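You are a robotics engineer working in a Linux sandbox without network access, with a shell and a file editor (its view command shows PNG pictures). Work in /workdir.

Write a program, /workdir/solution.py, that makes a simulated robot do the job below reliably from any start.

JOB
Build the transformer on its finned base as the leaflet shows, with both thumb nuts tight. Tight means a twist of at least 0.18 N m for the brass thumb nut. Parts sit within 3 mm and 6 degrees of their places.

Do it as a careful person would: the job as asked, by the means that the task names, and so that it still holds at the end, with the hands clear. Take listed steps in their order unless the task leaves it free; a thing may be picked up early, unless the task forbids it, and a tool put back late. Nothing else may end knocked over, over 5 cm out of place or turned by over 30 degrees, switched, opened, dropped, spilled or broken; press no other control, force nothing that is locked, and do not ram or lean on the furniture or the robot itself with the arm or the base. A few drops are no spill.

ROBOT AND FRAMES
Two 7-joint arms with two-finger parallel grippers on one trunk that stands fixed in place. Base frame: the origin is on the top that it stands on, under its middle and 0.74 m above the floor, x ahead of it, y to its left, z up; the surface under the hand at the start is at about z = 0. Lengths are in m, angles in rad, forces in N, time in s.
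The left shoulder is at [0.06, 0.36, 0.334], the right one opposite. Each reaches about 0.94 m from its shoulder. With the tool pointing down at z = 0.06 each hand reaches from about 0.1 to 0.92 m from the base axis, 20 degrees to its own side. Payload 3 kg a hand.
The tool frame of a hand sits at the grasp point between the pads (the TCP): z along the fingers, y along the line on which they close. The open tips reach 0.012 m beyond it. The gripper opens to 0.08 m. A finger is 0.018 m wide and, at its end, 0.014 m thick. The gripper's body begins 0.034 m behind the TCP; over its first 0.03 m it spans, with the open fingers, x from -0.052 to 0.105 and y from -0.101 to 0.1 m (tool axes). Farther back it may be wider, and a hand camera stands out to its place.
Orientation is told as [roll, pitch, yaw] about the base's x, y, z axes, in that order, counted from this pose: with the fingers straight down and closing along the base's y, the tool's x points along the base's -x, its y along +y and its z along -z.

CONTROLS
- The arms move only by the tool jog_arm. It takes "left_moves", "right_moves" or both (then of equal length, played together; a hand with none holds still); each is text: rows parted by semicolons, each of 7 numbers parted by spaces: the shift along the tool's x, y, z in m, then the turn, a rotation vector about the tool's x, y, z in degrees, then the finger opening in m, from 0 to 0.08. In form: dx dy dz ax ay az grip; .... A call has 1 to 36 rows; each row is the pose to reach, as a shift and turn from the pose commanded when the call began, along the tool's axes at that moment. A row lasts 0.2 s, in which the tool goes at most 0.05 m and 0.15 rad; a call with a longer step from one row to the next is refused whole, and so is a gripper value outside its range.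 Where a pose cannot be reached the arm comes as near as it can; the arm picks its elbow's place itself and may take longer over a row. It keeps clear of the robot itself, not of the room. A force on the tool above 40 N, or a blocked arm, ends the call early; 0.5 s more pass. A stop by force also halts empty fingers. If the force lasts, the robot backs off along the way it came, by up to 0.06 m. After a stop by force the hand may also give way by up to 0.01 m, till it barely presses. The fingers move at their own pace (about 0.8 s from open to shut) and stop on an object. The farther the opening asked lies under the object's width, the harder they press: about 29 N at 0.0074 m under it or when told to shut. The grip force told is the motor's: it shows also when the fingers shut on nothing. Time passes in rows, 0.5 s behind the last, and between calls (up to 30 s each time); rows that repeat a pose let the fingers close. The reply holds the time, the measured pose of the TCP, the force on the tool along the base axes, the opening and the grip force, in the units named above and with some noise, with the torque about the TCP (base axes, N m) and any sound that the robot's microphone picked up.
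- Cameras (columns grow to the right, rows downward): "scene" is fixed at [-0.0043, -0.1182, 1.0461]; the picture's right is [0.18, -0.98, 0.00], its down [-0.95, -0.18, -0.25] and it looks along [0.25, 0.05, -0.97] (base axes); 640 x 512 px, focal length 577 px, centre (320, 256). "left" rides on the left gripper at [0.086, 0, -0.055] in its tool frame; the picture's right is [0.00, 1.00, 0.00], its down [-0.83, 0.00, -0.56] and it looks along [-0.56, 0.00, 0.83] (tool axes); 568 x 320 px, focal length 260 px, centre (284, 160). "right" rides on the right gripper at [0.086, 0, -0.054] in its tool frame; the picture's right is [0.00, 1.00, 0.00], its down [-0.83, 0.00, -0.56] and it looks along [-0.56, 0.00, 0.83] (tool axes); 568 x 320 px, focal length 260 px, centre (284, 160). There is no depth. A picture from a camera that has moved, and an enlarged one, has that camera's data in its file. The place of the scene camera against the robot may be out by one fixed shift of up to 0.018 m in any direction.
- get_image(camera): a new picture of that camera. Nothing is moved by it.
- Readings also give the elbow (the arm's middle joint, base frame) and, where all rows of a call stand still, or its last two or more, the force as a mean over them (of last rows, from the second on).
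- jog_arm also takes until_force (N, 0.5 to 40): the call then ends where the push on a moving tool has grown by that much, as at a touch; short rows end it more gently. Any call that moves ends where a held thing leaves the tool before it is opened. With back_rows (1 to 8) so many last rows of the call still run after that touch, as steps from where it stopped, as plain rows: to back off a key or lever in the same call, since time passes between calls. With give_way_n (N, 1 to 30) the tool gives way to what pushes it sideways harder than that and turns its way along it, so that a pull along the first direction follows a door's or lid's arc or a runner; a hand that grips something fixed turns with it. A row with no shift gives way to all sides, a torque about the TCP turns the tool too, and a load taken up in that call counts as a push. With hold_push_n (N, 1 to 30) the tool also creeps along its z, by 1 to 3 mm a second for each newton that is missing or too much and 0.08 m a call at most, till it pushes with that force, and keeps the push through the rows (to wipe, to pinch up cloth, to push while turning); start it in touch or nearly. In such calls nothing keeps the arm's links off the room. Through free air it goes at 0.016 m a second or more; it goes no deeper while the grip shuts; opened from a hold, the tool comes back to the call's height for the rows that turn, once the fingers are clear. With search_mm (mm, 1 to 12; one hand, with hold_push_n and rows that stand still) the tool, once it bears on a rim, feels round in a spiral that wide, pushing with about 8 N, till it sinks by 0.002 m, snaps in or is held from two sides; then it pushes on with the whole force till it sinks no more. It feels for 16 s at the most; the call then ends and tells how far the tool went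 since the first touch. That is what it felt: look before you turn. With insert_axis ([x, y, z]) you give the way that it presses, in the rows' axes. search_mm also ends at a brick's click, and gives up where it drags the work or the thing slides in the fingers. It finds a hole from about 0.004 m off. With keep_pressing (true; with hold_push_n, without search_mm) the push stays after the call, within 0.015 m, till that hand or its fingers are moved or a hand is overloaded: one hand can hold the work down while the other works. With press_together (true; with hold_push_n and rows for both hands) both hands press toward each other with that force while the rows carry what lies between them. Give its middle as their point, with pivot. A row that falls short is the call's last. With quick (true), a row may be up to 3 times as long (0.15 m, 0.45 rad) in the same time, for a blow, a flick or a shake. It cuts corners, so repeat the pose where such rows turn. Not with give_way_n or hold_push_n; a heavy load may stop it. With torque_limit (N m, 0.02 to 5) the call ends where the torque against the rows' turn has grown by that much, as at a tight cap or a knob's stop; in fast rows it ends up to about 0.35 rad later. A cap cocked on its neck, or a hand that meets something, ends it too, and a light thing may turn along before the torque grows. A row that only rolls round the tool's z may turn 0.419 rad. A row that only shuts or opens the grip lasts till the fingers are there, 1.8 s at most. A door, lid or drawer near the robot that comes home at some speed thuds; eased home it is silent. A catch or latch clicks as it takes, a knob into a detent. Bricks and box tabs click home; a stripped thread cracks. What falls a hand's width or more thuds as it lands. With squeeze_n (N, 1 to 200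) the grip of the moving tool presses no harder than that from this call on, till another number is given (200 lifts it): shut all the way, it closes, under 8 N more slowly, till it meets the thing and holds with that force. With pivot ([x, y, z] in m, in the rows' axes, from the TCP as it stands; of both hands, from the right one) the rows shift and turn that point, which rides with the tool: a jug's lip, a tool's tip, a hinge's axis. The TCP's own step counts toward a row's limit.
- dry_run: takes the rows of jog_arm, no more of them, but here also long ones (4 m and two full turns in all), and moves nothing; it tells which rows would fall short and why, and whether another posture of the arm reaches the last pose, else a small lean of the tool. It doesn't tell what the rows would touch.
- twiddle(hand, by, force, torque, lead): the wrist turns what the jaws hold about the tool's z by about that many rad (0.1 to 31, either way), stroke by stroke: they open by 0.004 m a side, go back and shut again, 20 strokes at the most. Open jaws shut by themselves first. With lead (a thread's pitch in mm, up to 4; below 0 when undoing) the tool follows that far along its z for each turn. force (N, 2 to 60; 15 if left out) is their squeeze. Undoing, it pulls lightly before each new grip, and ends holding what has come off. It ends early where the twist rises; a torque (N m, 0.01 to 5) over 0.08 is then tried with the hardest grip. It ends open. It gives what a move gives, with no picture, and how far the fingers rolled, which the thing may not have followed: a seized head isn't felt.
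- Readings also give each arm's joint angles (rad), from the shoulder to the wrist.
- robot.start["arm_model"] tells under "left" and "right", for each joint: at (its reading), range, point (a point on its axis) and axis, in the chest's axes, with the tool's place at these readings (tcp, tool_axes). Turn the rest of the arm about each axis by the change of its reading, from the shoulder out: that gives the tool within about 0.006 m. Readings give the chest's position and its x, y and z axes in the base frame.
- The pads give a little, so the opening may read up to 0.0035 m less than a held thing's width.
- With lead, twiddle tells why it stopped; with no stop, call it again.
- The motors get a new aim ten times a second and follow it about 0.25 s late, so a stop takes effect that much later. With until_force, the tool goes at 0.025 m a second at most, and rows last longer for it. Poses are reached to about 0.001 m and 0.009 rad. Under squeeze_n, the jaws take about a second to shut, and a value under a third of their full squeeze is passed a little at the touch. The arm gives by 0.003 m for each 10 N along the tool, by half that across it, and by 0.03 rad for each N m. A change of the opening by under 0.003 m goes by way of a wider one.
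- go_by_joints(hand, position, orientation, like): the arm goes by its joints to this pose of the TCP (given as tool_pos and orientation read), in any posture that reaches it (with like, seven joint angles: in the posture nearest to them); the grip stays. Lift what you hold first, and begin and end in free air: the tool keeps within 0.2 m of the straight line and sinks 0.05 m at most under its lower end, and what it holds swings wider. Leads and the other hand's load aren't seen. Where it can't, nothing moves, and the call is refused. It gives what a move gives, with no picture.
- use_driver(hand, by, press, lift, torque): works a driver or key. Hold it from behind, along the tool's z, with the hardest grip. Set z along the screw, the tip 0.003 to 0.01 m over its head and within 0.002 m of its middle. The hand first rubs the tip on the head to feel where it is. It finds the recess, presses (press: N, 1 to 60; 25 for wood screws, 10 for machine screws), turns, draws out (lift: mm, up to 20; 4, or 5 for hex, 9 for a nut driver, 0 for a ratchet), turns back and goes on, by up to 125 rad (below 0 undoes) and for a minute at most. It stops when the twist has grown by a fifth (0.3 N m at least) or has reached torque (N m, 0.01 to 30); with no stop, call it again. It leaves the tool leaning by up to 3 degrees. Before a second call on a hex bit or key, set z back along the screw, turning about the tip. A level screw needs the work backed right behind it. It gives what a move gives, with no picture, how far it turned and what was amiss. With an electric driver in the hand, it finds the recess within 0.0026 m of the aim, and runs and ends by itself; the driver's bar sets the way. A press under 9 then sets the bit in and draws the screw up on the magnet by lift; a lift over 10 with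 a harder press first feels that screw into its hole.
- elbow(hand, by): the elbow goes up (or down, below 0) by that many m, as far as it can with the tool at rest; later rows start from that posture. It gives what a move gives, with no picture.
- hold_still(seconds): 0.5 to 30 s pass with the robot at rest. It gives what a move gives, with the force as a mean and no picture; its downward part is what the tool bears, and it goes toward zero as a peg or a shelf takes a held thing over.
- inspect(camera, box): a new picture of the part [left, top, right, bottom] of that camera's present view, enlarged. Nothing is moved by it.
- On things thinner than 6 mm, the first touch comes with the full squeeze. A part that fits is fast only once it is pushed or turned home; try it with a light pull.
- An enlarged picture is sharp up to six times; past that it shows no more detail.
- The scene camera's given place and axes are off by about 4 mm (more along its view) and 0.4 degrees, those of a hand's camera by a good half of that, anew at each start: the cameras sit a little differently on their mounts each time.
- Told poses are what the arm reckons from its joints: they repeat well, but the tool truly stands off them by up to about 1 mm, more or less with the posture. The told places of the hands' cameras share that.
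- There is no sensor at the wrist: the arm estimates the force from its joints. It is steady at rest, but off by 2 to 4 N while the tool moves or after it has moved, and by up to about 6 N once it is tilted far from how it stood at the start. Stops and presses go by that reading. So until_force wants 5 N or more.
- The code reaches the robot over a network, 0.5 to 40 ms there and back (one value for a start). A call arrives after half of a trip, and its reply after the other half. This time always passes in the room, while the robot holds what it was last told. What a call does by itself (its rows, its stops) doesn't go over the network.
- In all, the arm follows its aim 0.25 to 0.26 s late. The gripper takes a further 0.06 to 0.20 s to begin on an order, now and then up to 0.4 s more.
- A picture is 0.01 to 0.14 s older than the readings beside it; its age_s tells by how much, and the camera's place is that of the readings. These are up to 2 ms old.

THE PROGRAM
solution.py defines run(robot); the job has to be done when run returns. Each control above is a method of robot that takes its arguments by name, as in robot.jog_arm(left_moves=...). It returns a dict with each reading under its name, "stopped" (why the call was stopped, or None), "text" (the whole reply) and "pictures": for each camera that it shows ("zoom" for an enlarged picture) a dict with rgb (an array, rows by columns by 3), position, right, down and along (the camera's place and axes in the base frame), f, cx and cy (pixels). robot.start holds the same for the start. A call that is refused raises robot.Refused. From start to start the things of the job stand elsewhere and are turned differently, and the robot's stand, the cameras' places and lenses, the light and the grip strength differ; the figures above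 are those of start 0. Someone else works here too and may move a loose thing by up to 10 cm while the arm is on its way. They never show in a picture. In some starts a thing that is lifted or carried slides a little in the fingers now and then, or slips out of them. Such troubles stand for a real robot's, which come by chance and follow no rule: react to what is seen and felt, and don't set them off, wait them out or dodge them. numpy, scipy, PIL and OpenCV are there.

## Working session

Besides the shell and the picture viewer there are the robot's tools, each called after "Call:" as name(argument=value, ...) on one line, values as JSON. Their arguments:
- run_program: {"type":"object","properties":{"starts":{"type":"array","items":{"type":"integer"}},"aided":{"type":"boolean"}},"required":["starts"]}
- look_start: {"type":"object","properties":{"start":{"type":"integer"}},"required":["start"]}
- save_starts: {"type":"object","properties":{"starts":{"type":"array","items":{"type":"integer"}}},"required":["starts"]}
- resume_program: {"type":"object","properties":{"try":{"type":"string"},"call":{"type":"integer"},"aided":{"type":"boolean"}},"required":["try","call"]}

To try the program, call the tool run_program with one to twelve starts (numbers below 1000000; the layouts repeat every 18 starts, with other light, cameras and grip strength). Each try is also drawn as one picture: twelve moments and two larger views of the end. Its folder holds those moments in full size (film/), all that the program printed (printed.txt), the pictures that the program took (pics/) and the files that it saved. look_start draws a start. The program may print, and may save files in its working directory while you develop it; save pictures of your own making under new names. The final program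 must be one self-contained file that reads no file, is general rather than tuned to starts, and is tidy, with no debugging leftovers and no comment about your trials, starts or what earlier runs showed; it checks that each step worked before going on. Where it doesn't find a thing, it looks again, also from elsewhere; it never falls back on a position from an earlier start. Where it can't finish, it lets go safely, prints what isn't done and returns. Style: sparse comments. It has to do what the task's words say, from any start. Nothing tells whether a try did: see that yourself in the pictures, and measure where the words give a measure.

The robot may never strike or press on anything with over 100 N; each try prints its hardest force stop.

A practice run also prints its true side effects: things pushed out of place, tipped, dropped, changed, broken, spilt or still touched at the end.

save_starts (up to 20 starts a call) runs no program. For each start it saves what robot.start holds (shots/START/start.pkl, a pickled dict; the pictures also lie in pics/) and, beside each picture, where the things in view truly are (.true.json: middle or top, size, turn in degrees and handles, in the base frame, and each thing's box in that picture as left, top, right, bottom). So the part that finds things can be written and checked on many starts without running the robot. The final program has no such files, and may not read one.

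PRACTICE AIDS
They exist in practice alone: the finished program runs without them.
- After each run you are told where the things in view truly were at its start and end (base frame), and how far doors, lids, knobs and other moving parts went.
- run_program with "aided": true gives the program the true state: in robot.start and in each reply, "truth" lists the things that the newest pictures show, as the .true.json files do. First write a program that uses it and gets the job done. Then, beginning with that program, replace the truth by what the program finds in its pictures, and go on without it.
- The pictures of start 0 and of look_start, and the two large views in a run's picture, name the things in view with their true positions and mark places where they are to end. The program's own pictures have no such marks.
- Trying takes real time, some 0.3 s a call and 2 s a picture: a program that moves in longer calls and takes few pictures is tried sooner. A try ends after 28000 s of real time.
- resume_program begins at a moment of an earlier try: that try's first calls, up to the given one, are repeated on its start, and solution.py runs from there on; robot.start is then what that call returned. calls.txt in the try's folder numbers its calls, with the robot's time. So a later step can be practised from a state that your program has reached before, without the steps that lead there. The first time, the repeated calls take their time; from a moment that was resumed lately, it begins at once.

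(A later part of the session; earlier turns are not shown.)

```bash
cd /workdir && awk '/\[220 318s\]/{f=1} f' runs/038_start43/dev.txt | grep -v "fit#\|recognise#" | cut -c1-260 | grep -v "TEXT\|set_grip" | sed -n 1,64p
```

```text
[221 318s] >> plan upper core
[221 318s] << plan ('right', '[200.2 -100.2 32.5|180.0 0.0 165.2]', 'tool', '[200.2 -100.2 34.0|-0.0 0.0 165.2]', 0.06, 2.75, 'least', 0.4, None, None) cpu 0.1
[221 318s] >> reach_for 
[222 321s] right go_by_joints go<reach_for  p [ 605.8 -444.4  563.3]  w 66.9 ff 0.1 F [-2.8  0.7 -0.8] q [-0.37 -0.42  0.3   2.33  1.14  0.08 -1.02] stopped (right hand): the force on the tool passed its limit at 40 N (the readings are from after the stop); t 
[222 321s] !! reach_for the right arm was stopped: stopped (right hand): the force on the tool passed its limit at 40 N (the readings are from after the stop); the commanded pose is now the measured one
[222 321s] >> recover upper core 
[224 322s] >> plan upper core
[224 322s] << plan ('left', '[200.2 -100.2 32.5|180.0 0.0 165.2]', 'tool', '[200.2 -100.2 22.5|0.0 0.0 -14.8]', 0.14, 1.99, 'least', 0.4, None, ('[200.0 -100.0 32.5|180.0 0.0 30.2]', 'tool', '[200.0 -100.0 22.5|0.0 0.0 -149.8]')) cpu 1.0
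[224 322s] >> reach_for 
[234 339s] left jog_arm move<reach_for  p [ 199.9 -100.6   58. ] err [-0.3 -0.4 0.5|-0.1 0.3 0.1] w 50.9 ff 0.1 F [ 0.1 -1.1  1.5] q [ 0.81  0.4   0.4   2.43 -0.42  0.37  1.32]  
[236 340s] left jog_arm move<reach_for  p [ 199.9 -100.4   40.5] err [0.3 -0.1 -0.0|-0.2 -0.1 -0.4] w 50.9 ff 0.0 F [ 1.3 -0.6  0.1] q [ 0.85  0.45  0.35  2.42 -0.47  0.33  1.36]  
[237 342s] left jog_arm feel_to<reach_for {'until_force': 8} p [ 199.8 -100.5   22.1] err [0.2 -0.2 -0.4|0.2 -0.1 -0.0] w 50.9 ff 0.0 F [1.3 0.8 1.1] q [ 0.89  0.5   0.31  2.39 -0.5   0.31  1.39]  
[237 342s] >> pick 
[239 345s] left jog_arm pick<g  p [ 200.  -100.5  162. ] err [0.2 0.3 -0.1|0.1 -0.0 -0.0] w 26.9 ff 23.2 F [ 0.5  0.  -1.9] q [ 0.69  0.11  0.58  2.46 -0.11  0.6   1.1 ]  
[240 345s] >> lay_down 
[244 352s] left jog_arm move<lay_down  p [200.6 -99.5  34.3] err [-0.2 0.2 -0.3|-0.3 0.2 -0.4] w 26.9 ff 23.0 F [ 1.   0.4 -0.8] q [ 0.95  0.45  0.26  2.42 -0.41  0.31 -1.04]  
[245 354s] left jog_arm lay_down<g {'until_force': 6} p [201.4 -99.5  22.5] err [0.8 0.0 1.7|0.0 0.0 0.0] w 26.9 ff 22.9 F [ 0.1 -0.4 -2. ] q [ 0.97  0.48  0.24  2.4  -0.43  0.29 -1.03] stopped in row 8 (left hand): the force on the tool changed by as much as 
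[247 358s] left jog_arm lay_down<g  p [199.8 -99.1 172.4] err [-0.2 0.4 -0.1|0.0 0.0 0.0] w 41.0 ff 0.1 F [ 0.1 -0.8 -0.6] q [ 0.78  0.07  0.49  2.46 -0.07  0.62 -1.29]  
[248 358s] >> plan upper core
[248 358s] << plan ('right', '[201.4 -99.4 32.5|-180.0 -0.0 29.9]', 'tool', '[201.4 -99.4 34.0|0.0 -0.0 29.9]', 0.06, 2.5, 'least', 0.4, None, None) cpu 0.1
[248 358s] >> reach_for 
[259 385s] right jog_arm move<reach_for  p [ 202.  -100.1   69.2] err [-0.2 0.1 0.2|-0.2 0.3 -0.0] w 50.9 ff 0.1 F [-0.9 -0.5 -0.2] q [ 0.57  0.36  0.65  2.53  2.55 -0.39 -1.93]  
[261 387s] right jog_arm move<reach_for  p [202.5 -99.9  52.1] err [-0.1 -0.3 0.1|-0.1 -0.2 0.2] w 50.9 ff 0.1 F [-0.3 -0.8  0.6] q [ 0.67  0.39  0.56  2.53  2.47 -0.34 -1.83]  
[262 388s] right jog_arm feel_to<reach_for {'until_force': 8} p [202.6 -99.2  33.5] err [-0.0 0.4 -0.5|-0.0 -0.2 -0.3] w 50.9 ff 0.0 F [-1.2  0.2  0.5] q [ 0.77  0.43  0.47  2.53  2.41 -0.29 -1.75]  
[262 388s] >> pick 
[264 391s] right jog_arm pick<g  p [ 202.8 -100.1   93.4] err [0.2 -0.9 -0.2|0.0 0.0 0.0] w 26.9 ff 23.1 F [-0.8 -1.1 -2.8] q [ 0.43  0.31  0.78  2.53  2.61 -0.44 -1.98]  
[265 391s] >> insert right upper core
[266 393s] right go_by_joints REFUSED it found no way there; nothing moved q [ 0.43  0.31  0.78  2.53  2.61 -0.44 -1.98] like [ 0.19  0.29  0.99  2.52  1.73 -0.15 -1.09] from [202.8 -99.9 93.6|-179.9 0.1 -150.2] to [301.99  22.14 124.77] [ 19.84 -15.88  22.31]
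[267 398s] right jog_arm move<hop  p [248.8 -63.6  96.5] err [0.1 0.8 0.5|-0.1 -0.0 0.0] w 26.9 ff 23.3 F [-0.5 -1.2 -1.1] q [ 0.48  0.28  0.69  2.49  2.48 -0.33 -1.87]  
[268 399s] right jog_arm move<hop  p [282.9 -21.7 107.3] err [0.4 0.1 0.0|0.2 -0.1 -0.1] w 26.9 ff 23.0 F [-0.5 -0.9  0.2] q [ 0.46  0.27  0.66  2.43  2.44 -0.22 -1.84]  
[269 400s] right jog_arm move<hop  p [301.4  22.1 125.4] err [-0.6 -0.0 0.6|0.1 0.1 0.0] w 26.9 ff 22.7 F [-0.6 -1.6 -2.4] q [ 0.25  0.33  0.85  2.34  2.45 -0.2  -1.9 ]  
[269 400s] right go_by_joints REFUSED it found no way there; nothing moved q [ 0.25  0.33  0.85  2.34  2.45 -0.2  -1.9 ] like [ 0.08  0.31  1.03  2.43  1.54  0.03 -0.91] from [301.4 22.1 125.4|160.1 15.8 -157.7] to [331.    78.46 154.76] [ 32.59 -13.97  18.38]
[270 401s] right jog_arm move<hop  p [324.1  37.4 133. ] err [-0.2 0.3 -0.2|-0.1 0.1 0.4] w 26.9 ff 22.8 F [-0.6  0.4 -1.5] q [ 0.17  0.36  0.9   2.3   2.43 -0.16 -1.91]  
[271 402s] right jog_arm move<hop  p [334.6  57.2 143.4] err [0.4 -0.3 -0.6|0.1 -0.1 -0.0] w 26.9 ff 22.8 F [-0.1 -1.  -0.1] q [ 0.04  0.43  1.02  2.25  2.4  -0.15 -1.92]  
[272 403s] right jog_arm move<hop  p [331.   78.1 154.5] err [-0.0 -0.4 -0.3|0.0 -0.4 -0.3] w 26.9 ff 22.7 F [-1.  -1.9 -0.2] q [-0.05  0.55  1.14  2.19  2.37 -0.22 -1.93]  
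[272 403s] right go_by_joints REFUSED it found no way there; nothing moved q [-0.05  0.55  1.14  2.19  2.37 -0.22 -1.93] like [-0.09  0.28  1.21  2.52  0.64  0.25  0.08] from [331.0 78.1 154.5|147.5 14.3 -161.9] to [266.16 105.82 166.77] [29.45  1.29 22.64]
[273 404s] right jog_arm move<hop  p [354.1  96.7 168.9] err [0.0 0.2 0.3|-0.1 0.3 0.1] w 26.9 ff 23.3 F [ 0.2 -0.9 -0.9] q [-0.1   0.6   1.18  2.14  2.35 -0.19 -1.93]  
[274 404s] right jog_arm move<hop  p [325.6 116.8 180.3] err [-0.3 0.2 -0.1|0.1 0.1 0.0] w 26.9 ff 23.2 F [-0.2 -1.   0.5] q [-0.1   0.77  1.27  2.04  2.42 -0.35 -2.05]  
[275 406s] right jog_arm move<hop  p [265.8 105.4 167. ] err [-0.4 -0.4 0.2|0.0 -0.1 0.2] w 26.9 ff 23.1 F [ 0.1  0.1 -0.4] q [ 0.04  0.81  1.24  1.99  2.49 -0.57 -2.  ]  
[275 406s] right go_by_joints REFUSED it found no way there; nothing moved q [ 0.04  0.81  1.24  1.99  2.49 -0.57 -2.  ] like [-0.1   0.63  1.36  2.17  1.51 -0.16 -0.92] from [265.8 105.4 167.0|150.5 -1.2 -157.2] to [348.43 182.   240.  ] [ 48.85 -13.22  10.42
[276 407s] right jog_arm move<hop  p [315.  127.  178.1] err [0.5 -0.1 0.0|0.0 0.1 -0.1] w 26.9 ff 22.9 F [-0.8 -0.5 -0.9] q [ 0.05  0.68  1.16  2.    2.44 -0.38 -1.89]  
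[277 408s] right jog_arm move<hop  p [344.5 155.3 205.8] err [0.1 0.7 -0.3|0.0 0.0 -0.1] w 26.9 ff 23.4 F [-1.4  0.7 -0.2] q [ 0.04  0.62  1.15  1.98  2.42 -0.25 -1.84]  
[278 409s] right jog_arm move<hop  p [348.5 182.1 240.3] err [0.1 0.1 0.3|-0.1 -0.0 0.3] w 26.9 ff 23.3 F [-0.8 -0.6  0.7] q [-0.04  0.71  1.28  1.93  2.38 -0.24 -1.88]  
[278 409s] right go_by_joints REFUSED it found no way there; nothing moved q [-0.04  0.71  1.28  1.93  2.38 -0.24 -1.88] like [-0.23  0.46  1.47  2.36  0.53  0.25  0.16] from [348.5 182.1 240.3|131.3 13.2 -169.3] to [243.75 198.13 270.35] [43.95 -0.84 26.25]
[279 410s] right jog_arm move<hop  p [363.6 196.9 265.6] err [-1.0 -0.2 -0.8|0.1 -0.2 -0.2] w 26.9 ff 23.0 F [-0.4 -0.9  0.4] q [-0.09  0.74  1.33  1.91  2.34 -0.18 -1.89]  
[280 412s] right jog_arm move<hop  p [322.  213.2 288.7] err [-0.0 0.2 0.3|-0.2 0.3 0.0] w 26.9 ff 22.4 F [ 0.8 -1.3  1. ] q [-0.05  0.97  1.48  1.79  2.39 -0.41 -2.05]  
[281 414s] right jog_arm move<hop  p [243.5 197.4 270.3] err [-0.3 -0.7 -0.1|0.4 -0.4 -0.1] w 26.9 ff 23.1 F [0.3 0.  0.2] q [ 0.13  0.8   1.26  1.73  2.86 -0.57 -2.36]  
[281 414s] right go_by_joints REFUSED it found no way there; nothing moved q [ 0.13  0.8   1.26  1.73  2.86 -0.57 -2.36] like [-0.37  0.28  1.59  2.54 -0.46  0.66  1.25] from [243.5 197.4 270.3|135.8 1.4 -153.8] to [193.13  68.77 172.68] [ 0.07  0.28 19.94]
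[282 415s] right jog_arm move<hop  p [353.2 225.6 298.3] err [1.5 1.3 -0.8|-0.5 0.0 0.1] w 26.9 ff 22.6 F [-0.8  0.  -0.1] q [ 0.02  0.69  1.29  1.8   2.43 -0.23 -1.9 ]  
[283 417s] right jog_arm move<hop  p [251.5 225.1 309.3] err [-0.8 -0.6 0.7|0.4 0.1 -0.2] w 26.9 ff 22.7 F [-0.4  0.2  0.6] q [ 0.14  0.83  1.31  1.64  2.86 -0.57 -2.38]  
[284 417s] right jog_arm move<hop  p [251.8 223.7 309. ] err [58.7 154.9 136.3|48.4 10.7 12.6] w 26.9 ff 22.3 F [ 0.1 -0.4  0.6] q [ 0.14  0.83  1.31  1.64  2.86 -0.57 -2.39]  SHORT
[285 418s] right jog_arm move<hop  p [247.2 212.6 300.8] err [54.1 143.8 128.1|45.1 10.2 11.1] w 26.9 ff 23.4 F [-0.2  0.4  0.8] q [ 0.14  0.77  1.28  1.68  2.85 -0.58 -2.34]  SHORT
[285 418s] !! insert the right arm fell short
[285 418s] >> recover upper core 
[286 418s] >> insert right upper core
[287 420s] right go_by_joints REFUSED it found no way there; nothing moved q [ 0.01  0.67  1.38  1.91  1.95 -0.28 -1.38] like [-0.11  0.53  1.44  2.11  1.2   0.04 -0.54] from [345.9 225.9 305.7|127.6 16.6 -171.9] to [319.8  248.76 344.65] [ 59.39 -13.94  15.06
[288 421s] right jog_arm move<hop  p [351.4 236.1 324.1] err [0.2 -0.4 -0.2|-0.0 0.1 -0.0] w 26.9 ff 23.0 F [-0.4  1.1  1.3] q [-0.02  0.66  1.4   1.9   1.94 -0.21 -1.38]  
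[289 423s] right jog_arm move<hop  p [340.9 244.5 338.8] err [-0.9 -0.5 -0.2|-0.1 0.0 -0.1] w 26.9 ff 23.2 F [ 0.4  0.3 -0.6] q [-0.05  0.83  1.53  1.87  1.87 -0.3  -1.44]  
[290 424s] right jog_arm move<hop  p [320.1 248.9 345.6] err [0.3 0.1 1.0|0.0 0.1 -0.3] w 26.9 ff 22.5 F [ 0.  -0.3 -0.4] q [-0.01  1.06  1.66  1.8   1.88 -0.49 -1.61]  
[290 424s] right go_by_joints REFUSED it found no way there; nothing moved q [-0.01  1.06  1.66  1.8   1.88 -0.49 -1.61] like [-0.24  0.4   1.51  2.33  0.37  0.35  0.35] from [320.1 248.9 345.6|120.6 13.9 -165.2] to [219.72 206.37 288.1 ] [39.73  0.18 28.78]
[291 425s] right jog_arm move<hop  p [325.7 269.3 385.7] err [-0.2 -0.9 -0.5|0.0 -0.0 0.5] w 26.9 ff 23.3 F [-0.1 -0.2  0.8] q [-0.05  0.9   1.61  1.82  1.88 -0.26 -1.53]  
[292 426s] right jog_arm move<hop  p [270.9 267.  376.7] err [-0.3 1.2 -0.2|0.1 0.1 -0.2] w 26.9 ff 22.8 F [-0.1  1.5  0.4] q [ 0.07  1.15  1.73  1.7   2.04 -0.56 -1.85]  
[293 427s] right jog_arm move<hop  p [240.6 230.7 325.6] err [20.9 24.3 37.5|11.4 -0.9 -2.0] w 26.9 ff 22.7 F [ 0.6 -0.3  0.1] q [ 0.16  0.79  1.32  1.64  2.85 -0.57 -2.37]  SHORT
[294 428s] right jog_arm move<hop  p [239.  228.5 323.2] err [19.3 22.1 35.1|10.7 -1.1 -2.0] w 26.9 ff 23.1 F [0.9 0.  0.9] q [ 0.16  0.78  1.31  1.64  2.85 -0.57 -2.36]  SHORT
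```

```bash
cd /workdir && for f in runs/03[2-8]*/go.txt; do python3 - "$f" <<'EOF'
import sys
last={}
for i,l in enumerate(open(sys.argv[1])):
    w=l.split(); q=[float(x) for x in w[2:9]]; d=[float(x) for x in w[10:17]]
    p=last.get(w[1])
    if q[5]<.1 or (p and p[5]<.1): print(sys.argv[1][5:-7],i,w[1],q,'dev',max(map(abs,d)))
    last[w[1]]=q
EOF
done | head -70; grep -h "REFUSED" runs/038*/dev.txt | grep -v "^\[2[6-9][0-9] 4\|^\[3[0-9][0-9] 4" | cut -c1-250
```

```text
037_start2 58 right [0.03, 0.29, 1.18, 2.49, 1.55, -0.25, -1.01] dev 0.05
037_start2 59 right [0.08, 0.34, 1.19, 2.56, 2.11, -0.36, -1.19] dev 0.05
037_start2 60 right [0.18, 0.36, 1.15, 2.62, 2.69, -0.44, -1.38] dev 0.01
037_start2 61 right [-0.27, 0.32, 1.63, 2.53, 1.94, 0.29, -0.81] dev 0.02
037_start2 87 right [-1.9, -0.44, 1.81, 2.67, -2.69, -0.36, -2.1] dev 0.02
037_start2 88 right [-1.51, -0.06, 1.55, 2.59, -1.76, 0.06, -1.35] dev 0.06
037_start2 89 right [-1.3, 0.13, 1.44, 2.54, -1.19, 0.51, -0.92] dev 0.02
037_start2 263 left [-0.67, 0.87, 1.41, 2.83, 2.44, 0.02, -0.75] dev 0.08
037_start2 264 left [-0.29, 0.54, 1.55, 2.69, 1.76, 0.33, -0.31] dev 0.02
037_start2 276 left [-0.35, 0.63, 1.59, 2.66, 2.23, 0.09, -0.28] dev 0.05
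037_start2 277 left [-0.38, 0.68, 1.34, 2.66, 2.65, -0.4, -1.22] dev 0.09
037_start2 278 left [-0.28, 0.71, 1.64, 2.63, 1.88, -0.14, -0.27] dev 0.05
037_start2 279 left [-0.16, 0.69, 1.19, 2.57, 1.21, 0.32, 0.53] dev 0.01
037_start2 286 left [-0.4, 0.97, 1.44, 2.58, 2.45, 0.07, -0.92] dev 0.02
037_start2 287 left [-0.65, 1.27, 1.14, 2.71, 2.64, -0.4, -1.54] dev 0.02
037_start2 288 left [-0.36, 0.86, 1.83, 2.58, 1.75, 0.25, -0.26] dev 0.02
037_start2 309 right [-0.48, 1.02, 1.28, 2.73, 2.55, -0.32, -1.22] dev 0.07
037_start2 310 right [-0.3, 0.72, 1.62, 2.64, 1.96, 0.12, -0.29] dev 0.04
037_start2 315 right [-0.84, 1.14, 1.18, 2.84, 2.59, -0.07, -1.3] dev 0.03
037_start2 316 right [-0.5, 0.91, 1.57, 2.69, 1.95, 0.59, -0.32] dev 0.02
037_start2 323 right [-0.45, 0.53, 1.06, 2.82, -2.43, -0.12, 0.77] dev 0.19
037_start2 324 right [-0.04, 0.31, 1.03, 2.71, -2.44, -0.16, 0.93] dev 0.14
037_start2 325 right [0.62, 0.18, 0.42, 2.59, -2.56, -0.21, 1.24] dev 0.25
037_start2 326 right [1.38, 0.09, -0.21, 2.76, -2.71, -0.28, 1.57] dev 0.13
037_start2 327 right [1.17, 0.05, -0.14, 2.75, -1.73, 0.03, 1.22] dev 0.02
037_start2 328 right [0.93, 0.02, -0.03, 2.73, -0.76, 0.34, 0.88] dev 0.15
037_start2 347 right [-0.16, 0.71, 1.49, 2.52, 2.27, -0.03, -0.01] dev 0.05
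037_start2 348 right [-0.4, 0.94, 1.22, 2.59, 2.71, -0.44, -1.46] dev 0.08
037_start2 349 right [-0.13, 0.69, 1.48, 2.41, 2.28, -0.33, -0.44] dev 0.02
037_start2 350 right [-0.07, 0.62, 1.33, 2.45, 1.28, -0.35, -0.16] dev 0.06
037_start2 351 right [-0.02, 0.55, 1.17, 2.5, 0.3, -0.36, 0.09] dev 0.04
037_start2 352 right [0.03, 0.48, 1.02, 2.54, -0.69, -0.38, 0.34] dev 0.05
037_start2 353 right [0.08, 0.41, 0.86, 2.58, -1.67, -0.39, 0.6] dev 0.02
037_start2 354 right [0.14, 0.34, 0.71, 2.62, -2.65, -0.41, 0.85] dev 0.02
037_start2 355 right [0.52, 0.14, 0.36, 2.51, -1.86, -0.04, 0.5] dev 0.02
037_start2 356 right [0.72, -0.0, 0.24, 2.36, -1.25, 0.35, 0.34] dev 0.17
037_start9 17 left [0.06, 0.32, 0.76, 2.41, -2.03, 0.04, -1.22] dev 0.01
037_start9 18 left [0.68, 0.25, 0.34, 2.64, -2.6, -0.42, -2.42] dev 0.03
037_start9 19 left [0.4, 0.03, 0.63, 2.49, -2.14, 0.28, -1.75] dev 0.13
037_start9 32 left [0.51, -0.02, -0.9, 2.65, -2.11, -0.08, 1.35] dev 0.05
037_start9 33 left [0.84, 0.35, -1.05, 2.63, -2.74, -0.43, 1.65] dev 0.14
037_start9 34 left [0.58, -0.29, -0.67, 2.6, -2.1, 0.04, 1.32] dev 0.03
037_start9 35 left [0.19, -1.0, -0.12, 2.54, -1.63, 0.53, 1.2] dev 3.45
037_start9 64 left [-0.44, 0.48, 1.44, 2.56, 1.88, -0.39, -0.61] dev 0.03
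037_start9 65 left [-0.31, 0.37, 1.18, 2.64, 2.73, -0.45, -1.54] dev 0.04
037_start9 66 left [-0.6, 0.47, 1.43, 2.68, 2.06, -0.36, -1.23] dev 0.02
037_start9 67 left [-0.82, 0.52, 1.6, 2.72, 1.51, -0.24, -1.06] dev 0.05
037_start9 68 left [-0.96, 0.73, 1.54, 2.76, 0.64, 0.35, -0.31] dev 0.02
037_start9 84 left [0.63, 0.11, -0.08, 2.69, 1.77, -0.07, -0.62] dev 0.02
037_start9 85 left [1.2, 0.17, -0.29, 2.74, 2.43, -0.34, -0.83] dev 0.05
037_start9 86 left [1.15, -0.09, -0.45, 2.78, 1.44, 0.08, -1.3] dev 0.04
037_start9 87 left [1.28, -0.33, -0.82, 2.8, 0.55, 0.51, -1.88] dev 0.01
037_start9 118 left [-1.13, 0.45, 1.45, 2.65, 1.35, -0.04, -0.17] dev 0.01
037_start9 119 left [-1.07, 0.42, 1.38, 2.58, 1.88, -0.37, -0.46] dev 0.01
037_start9 120 left [-0.92, 0.39, 1.2, 2.63, 2.71, -0.4, -1.22] dev 0.06
037_start9 121 left [-0.8, 0.57, 1.75, 2.69, 2.25, -0.08, -0.51] dev 0.06
037_start9 122 left [-0.76, 0.64, 1.7, 2.73, 1.41, 0.34, -0.22] dev 0.01
037_start9 195 right [1.16, 0.4, 0.04, 2.37, -0.47, 0.02, 0.45] dev 0.04
037_start9 197 right [1.29, 0.51, -0.04, 2.01, -0.16, 0.57, 1.17] dev 0.01
037_start9 217 right [1.0, 0.4, 0.46, 2.24, 1.43, 0.03, 0.88] dev 0.01
037_start9 218 right [0.97, 0.45, 0.52, 2.18, 2.03, -0.16, 0.51] dev 0.03
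037_start9 219 right [0.94, 0.5, 0.59, 2.11, 2.62, -0.36, 0.13] dev 0.09
037_start9 222 right [1.02, 0.61, 0.38, 1.89, 1.54, 0.16, 0.88] dev 0.01
037_start9 229 right [0.8, 0.5, 0.85, 2.26, 2.21, -0.01, 0.29] dev 0.03
037_start9 232 right [0.88, 0.42, 0.22, 1.82, 1.87, 0.48, 0.96] dev 0.03
037_start9 328 left [-0.62, 1.0, 1.39, 2.74, 2.27, -0.13, -0.67] dev 0.05
037_start9 329 left [-0.58, 0.94, 1.4, 2.69, 2.39, -0.24, -0.84] dev 0.12
037_start9 330 left [-0.53, 0.87, 1.33, 2.63, 2.61, -0.35, -1.14] dev 0.05
037_start9 331 left [-0.13, 0.75, 1.64, 2.53, 1.55, -0.38, -0.43] dev 0.03
037_start9 332 left [0.12, 0.63, 1.3, 2.51, 0.91, -0.36, -0.16] dev 0.02
[154 388s] right go_by_joints REFUSED it found no way there; nothing moved q [ 0.43  0.6   0.95  2.05 -0.38  0.68 -1.05] like [ 0.84  0.62  0.6   1.99 -0.54  0.69  0.21] from [171.1 236.7 167.0|-179.8 14.3 -30.1] to [146. 236.  92.] [ 0.  0. 90.]
[200 259s] right go_by_joints REFUSED it found no way there; nothing moved q [ 0.09  0.32  0.81  2.4   1.84 -0.15 -0.75] like [ 0.23  0.34  0.85  2.16  1.14  0.05 -1.22] from [419.5 -33.3 129.2|153.4 7.0 161.3] to [424.28 171.44 251.49] [ 18.03 -41.8
[271 372s] right go_by_joints REFUSED it found no way there; nothing moved q [-0.46  0.31  1.06  2.35  2.53 -0.28 -0.38] like [-0.06  0.34  0.88  2.27  1.59  0.05 -0.37] from [442.7 -150.5 148.5|165.4 -18.4 85.6] to [493.09  22.58 186.28] [ 40.99   4
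[274 378s] right go_by_joints REFUSED it found no way there; nothing moved q [-0.34  0.64  1.24  2.15  1.83 -0.25 -0.81] like [ 0.35  0.37  0.7   2.18  0.65  0.38 -0.36] from [492.7 22.4 186.3|139.0 -3.9 152.7] to [356.73 179.1  194.85] [ 31.01 -13.0
[280 388s] right go_by_joints REFUSED it found no way there; nothing moved q [ 0.32  0.76  0.9   1.72  2.02 -0.27 -2.07] like [ 0.55  0.62  0.71  1.83  1.38  0.06 -1.58] from [432.0 210.1 176.7|153.7 36.6 -144.3] to [373.56 290.92 215.14] [ 24.07 -47
[283 391s] right go_by_joints REFUSED it found no way there; nothing moved q [ 0.26  1.14  1.33  1.53  1.84 -0.49 -2.55] like [ 0.49  0.88  1.    1.72  1.17 -0.09 -1.84] from [372.7 291.8 215.1|156.1 47.2 -120.7] to [310.31 357.15 214.22] [ 10.61 -56
[286 394s] right go_by_joints REFUSED it found no way there; nothing moved q [ 0.41  1.28  1.41  1.4   1.76 -0.46 -2.87] like [ 0.72  0.62  0.66  1.91  0.49  0.3  -1.13] from [310.9 357.3 214.5|169.1 57.1 -95.9] to [213.75 326.99 184.33] [  9.07 -37.
[291 398s] right go_by_joints REFUSED it found no way there; nothing moved q [ 0.63  1.24  1.22  1.11  2.44 -0.57 -3.62] like [ 0.69  0.94  0.92  1.37  1.56 -0.14 -2.56] from [227.9 368.4 204.8|176.7 52.2 -74.2] to [321.7  413.4  249.02] [-28.7  -58.
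[109 147s] left go_by_joints REFUSED it found no way there; nothing moved q [-2.03 -0.31 -0.21  2.05 -0.18  1.74  0.01] like [-2.7  -0.3   0.    2.05  0.    1.6   0.  ] from [-216.7 639.0 450.8|172.6 -19.7 -50.9] to [-320.94  540.14  452.27] [  0.   
[112 150s] right go_by_joints REFUSED it found no way there; nothing moved q [ 0.31  1.4   1.35  2.08 -1.08  1.41 -1.87] like [ 0.41  0.96  1.11  2.11 -0.64  0.98 -1.5 ] from [22.5 122.8 72.4|180.0 25.6 56.9] to [ 44.55 150.33  79.3 ] [   9.52  -23.1
[164 233s] left go_by_joints REFUSED it found no way there; nothing moved q [-0.44 -0.87  1.26  2.76  0.96  1.53 -0.07] like [-0.18 -0.95  1.45  2.65  1.15  1.09  1.41] from [223.1 136.4 175.4|-180.0 -28.5 176.0] to [210.     0.42 169.53] [ 0.   0.  
[266 393s] right go_by_joints REFUSED it found no way there; nothing moved q [ 0.43  0.31  0.78  2.53  2.61 -0.44 -1.98] like [ 0.19  0.29  0.99  2.52  1.73 -0.15 -1.09] from [202.8 -99.9 93.6|-179.9 0.1 -150.2] to [301.99  22.14 124.77] [ 19.84 -15.Exception ignored on flushing sys.stdout:
BrokenPipeError: [Errno 32] Broken pipe
Exception ignored on flushing sys.stdout:
BrokenPipeError: [Errno 32] Broken pipe
Exception ignored on flushing sys.stdout:
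BrokenPipeError: [Errno 32] Broken pipe
```

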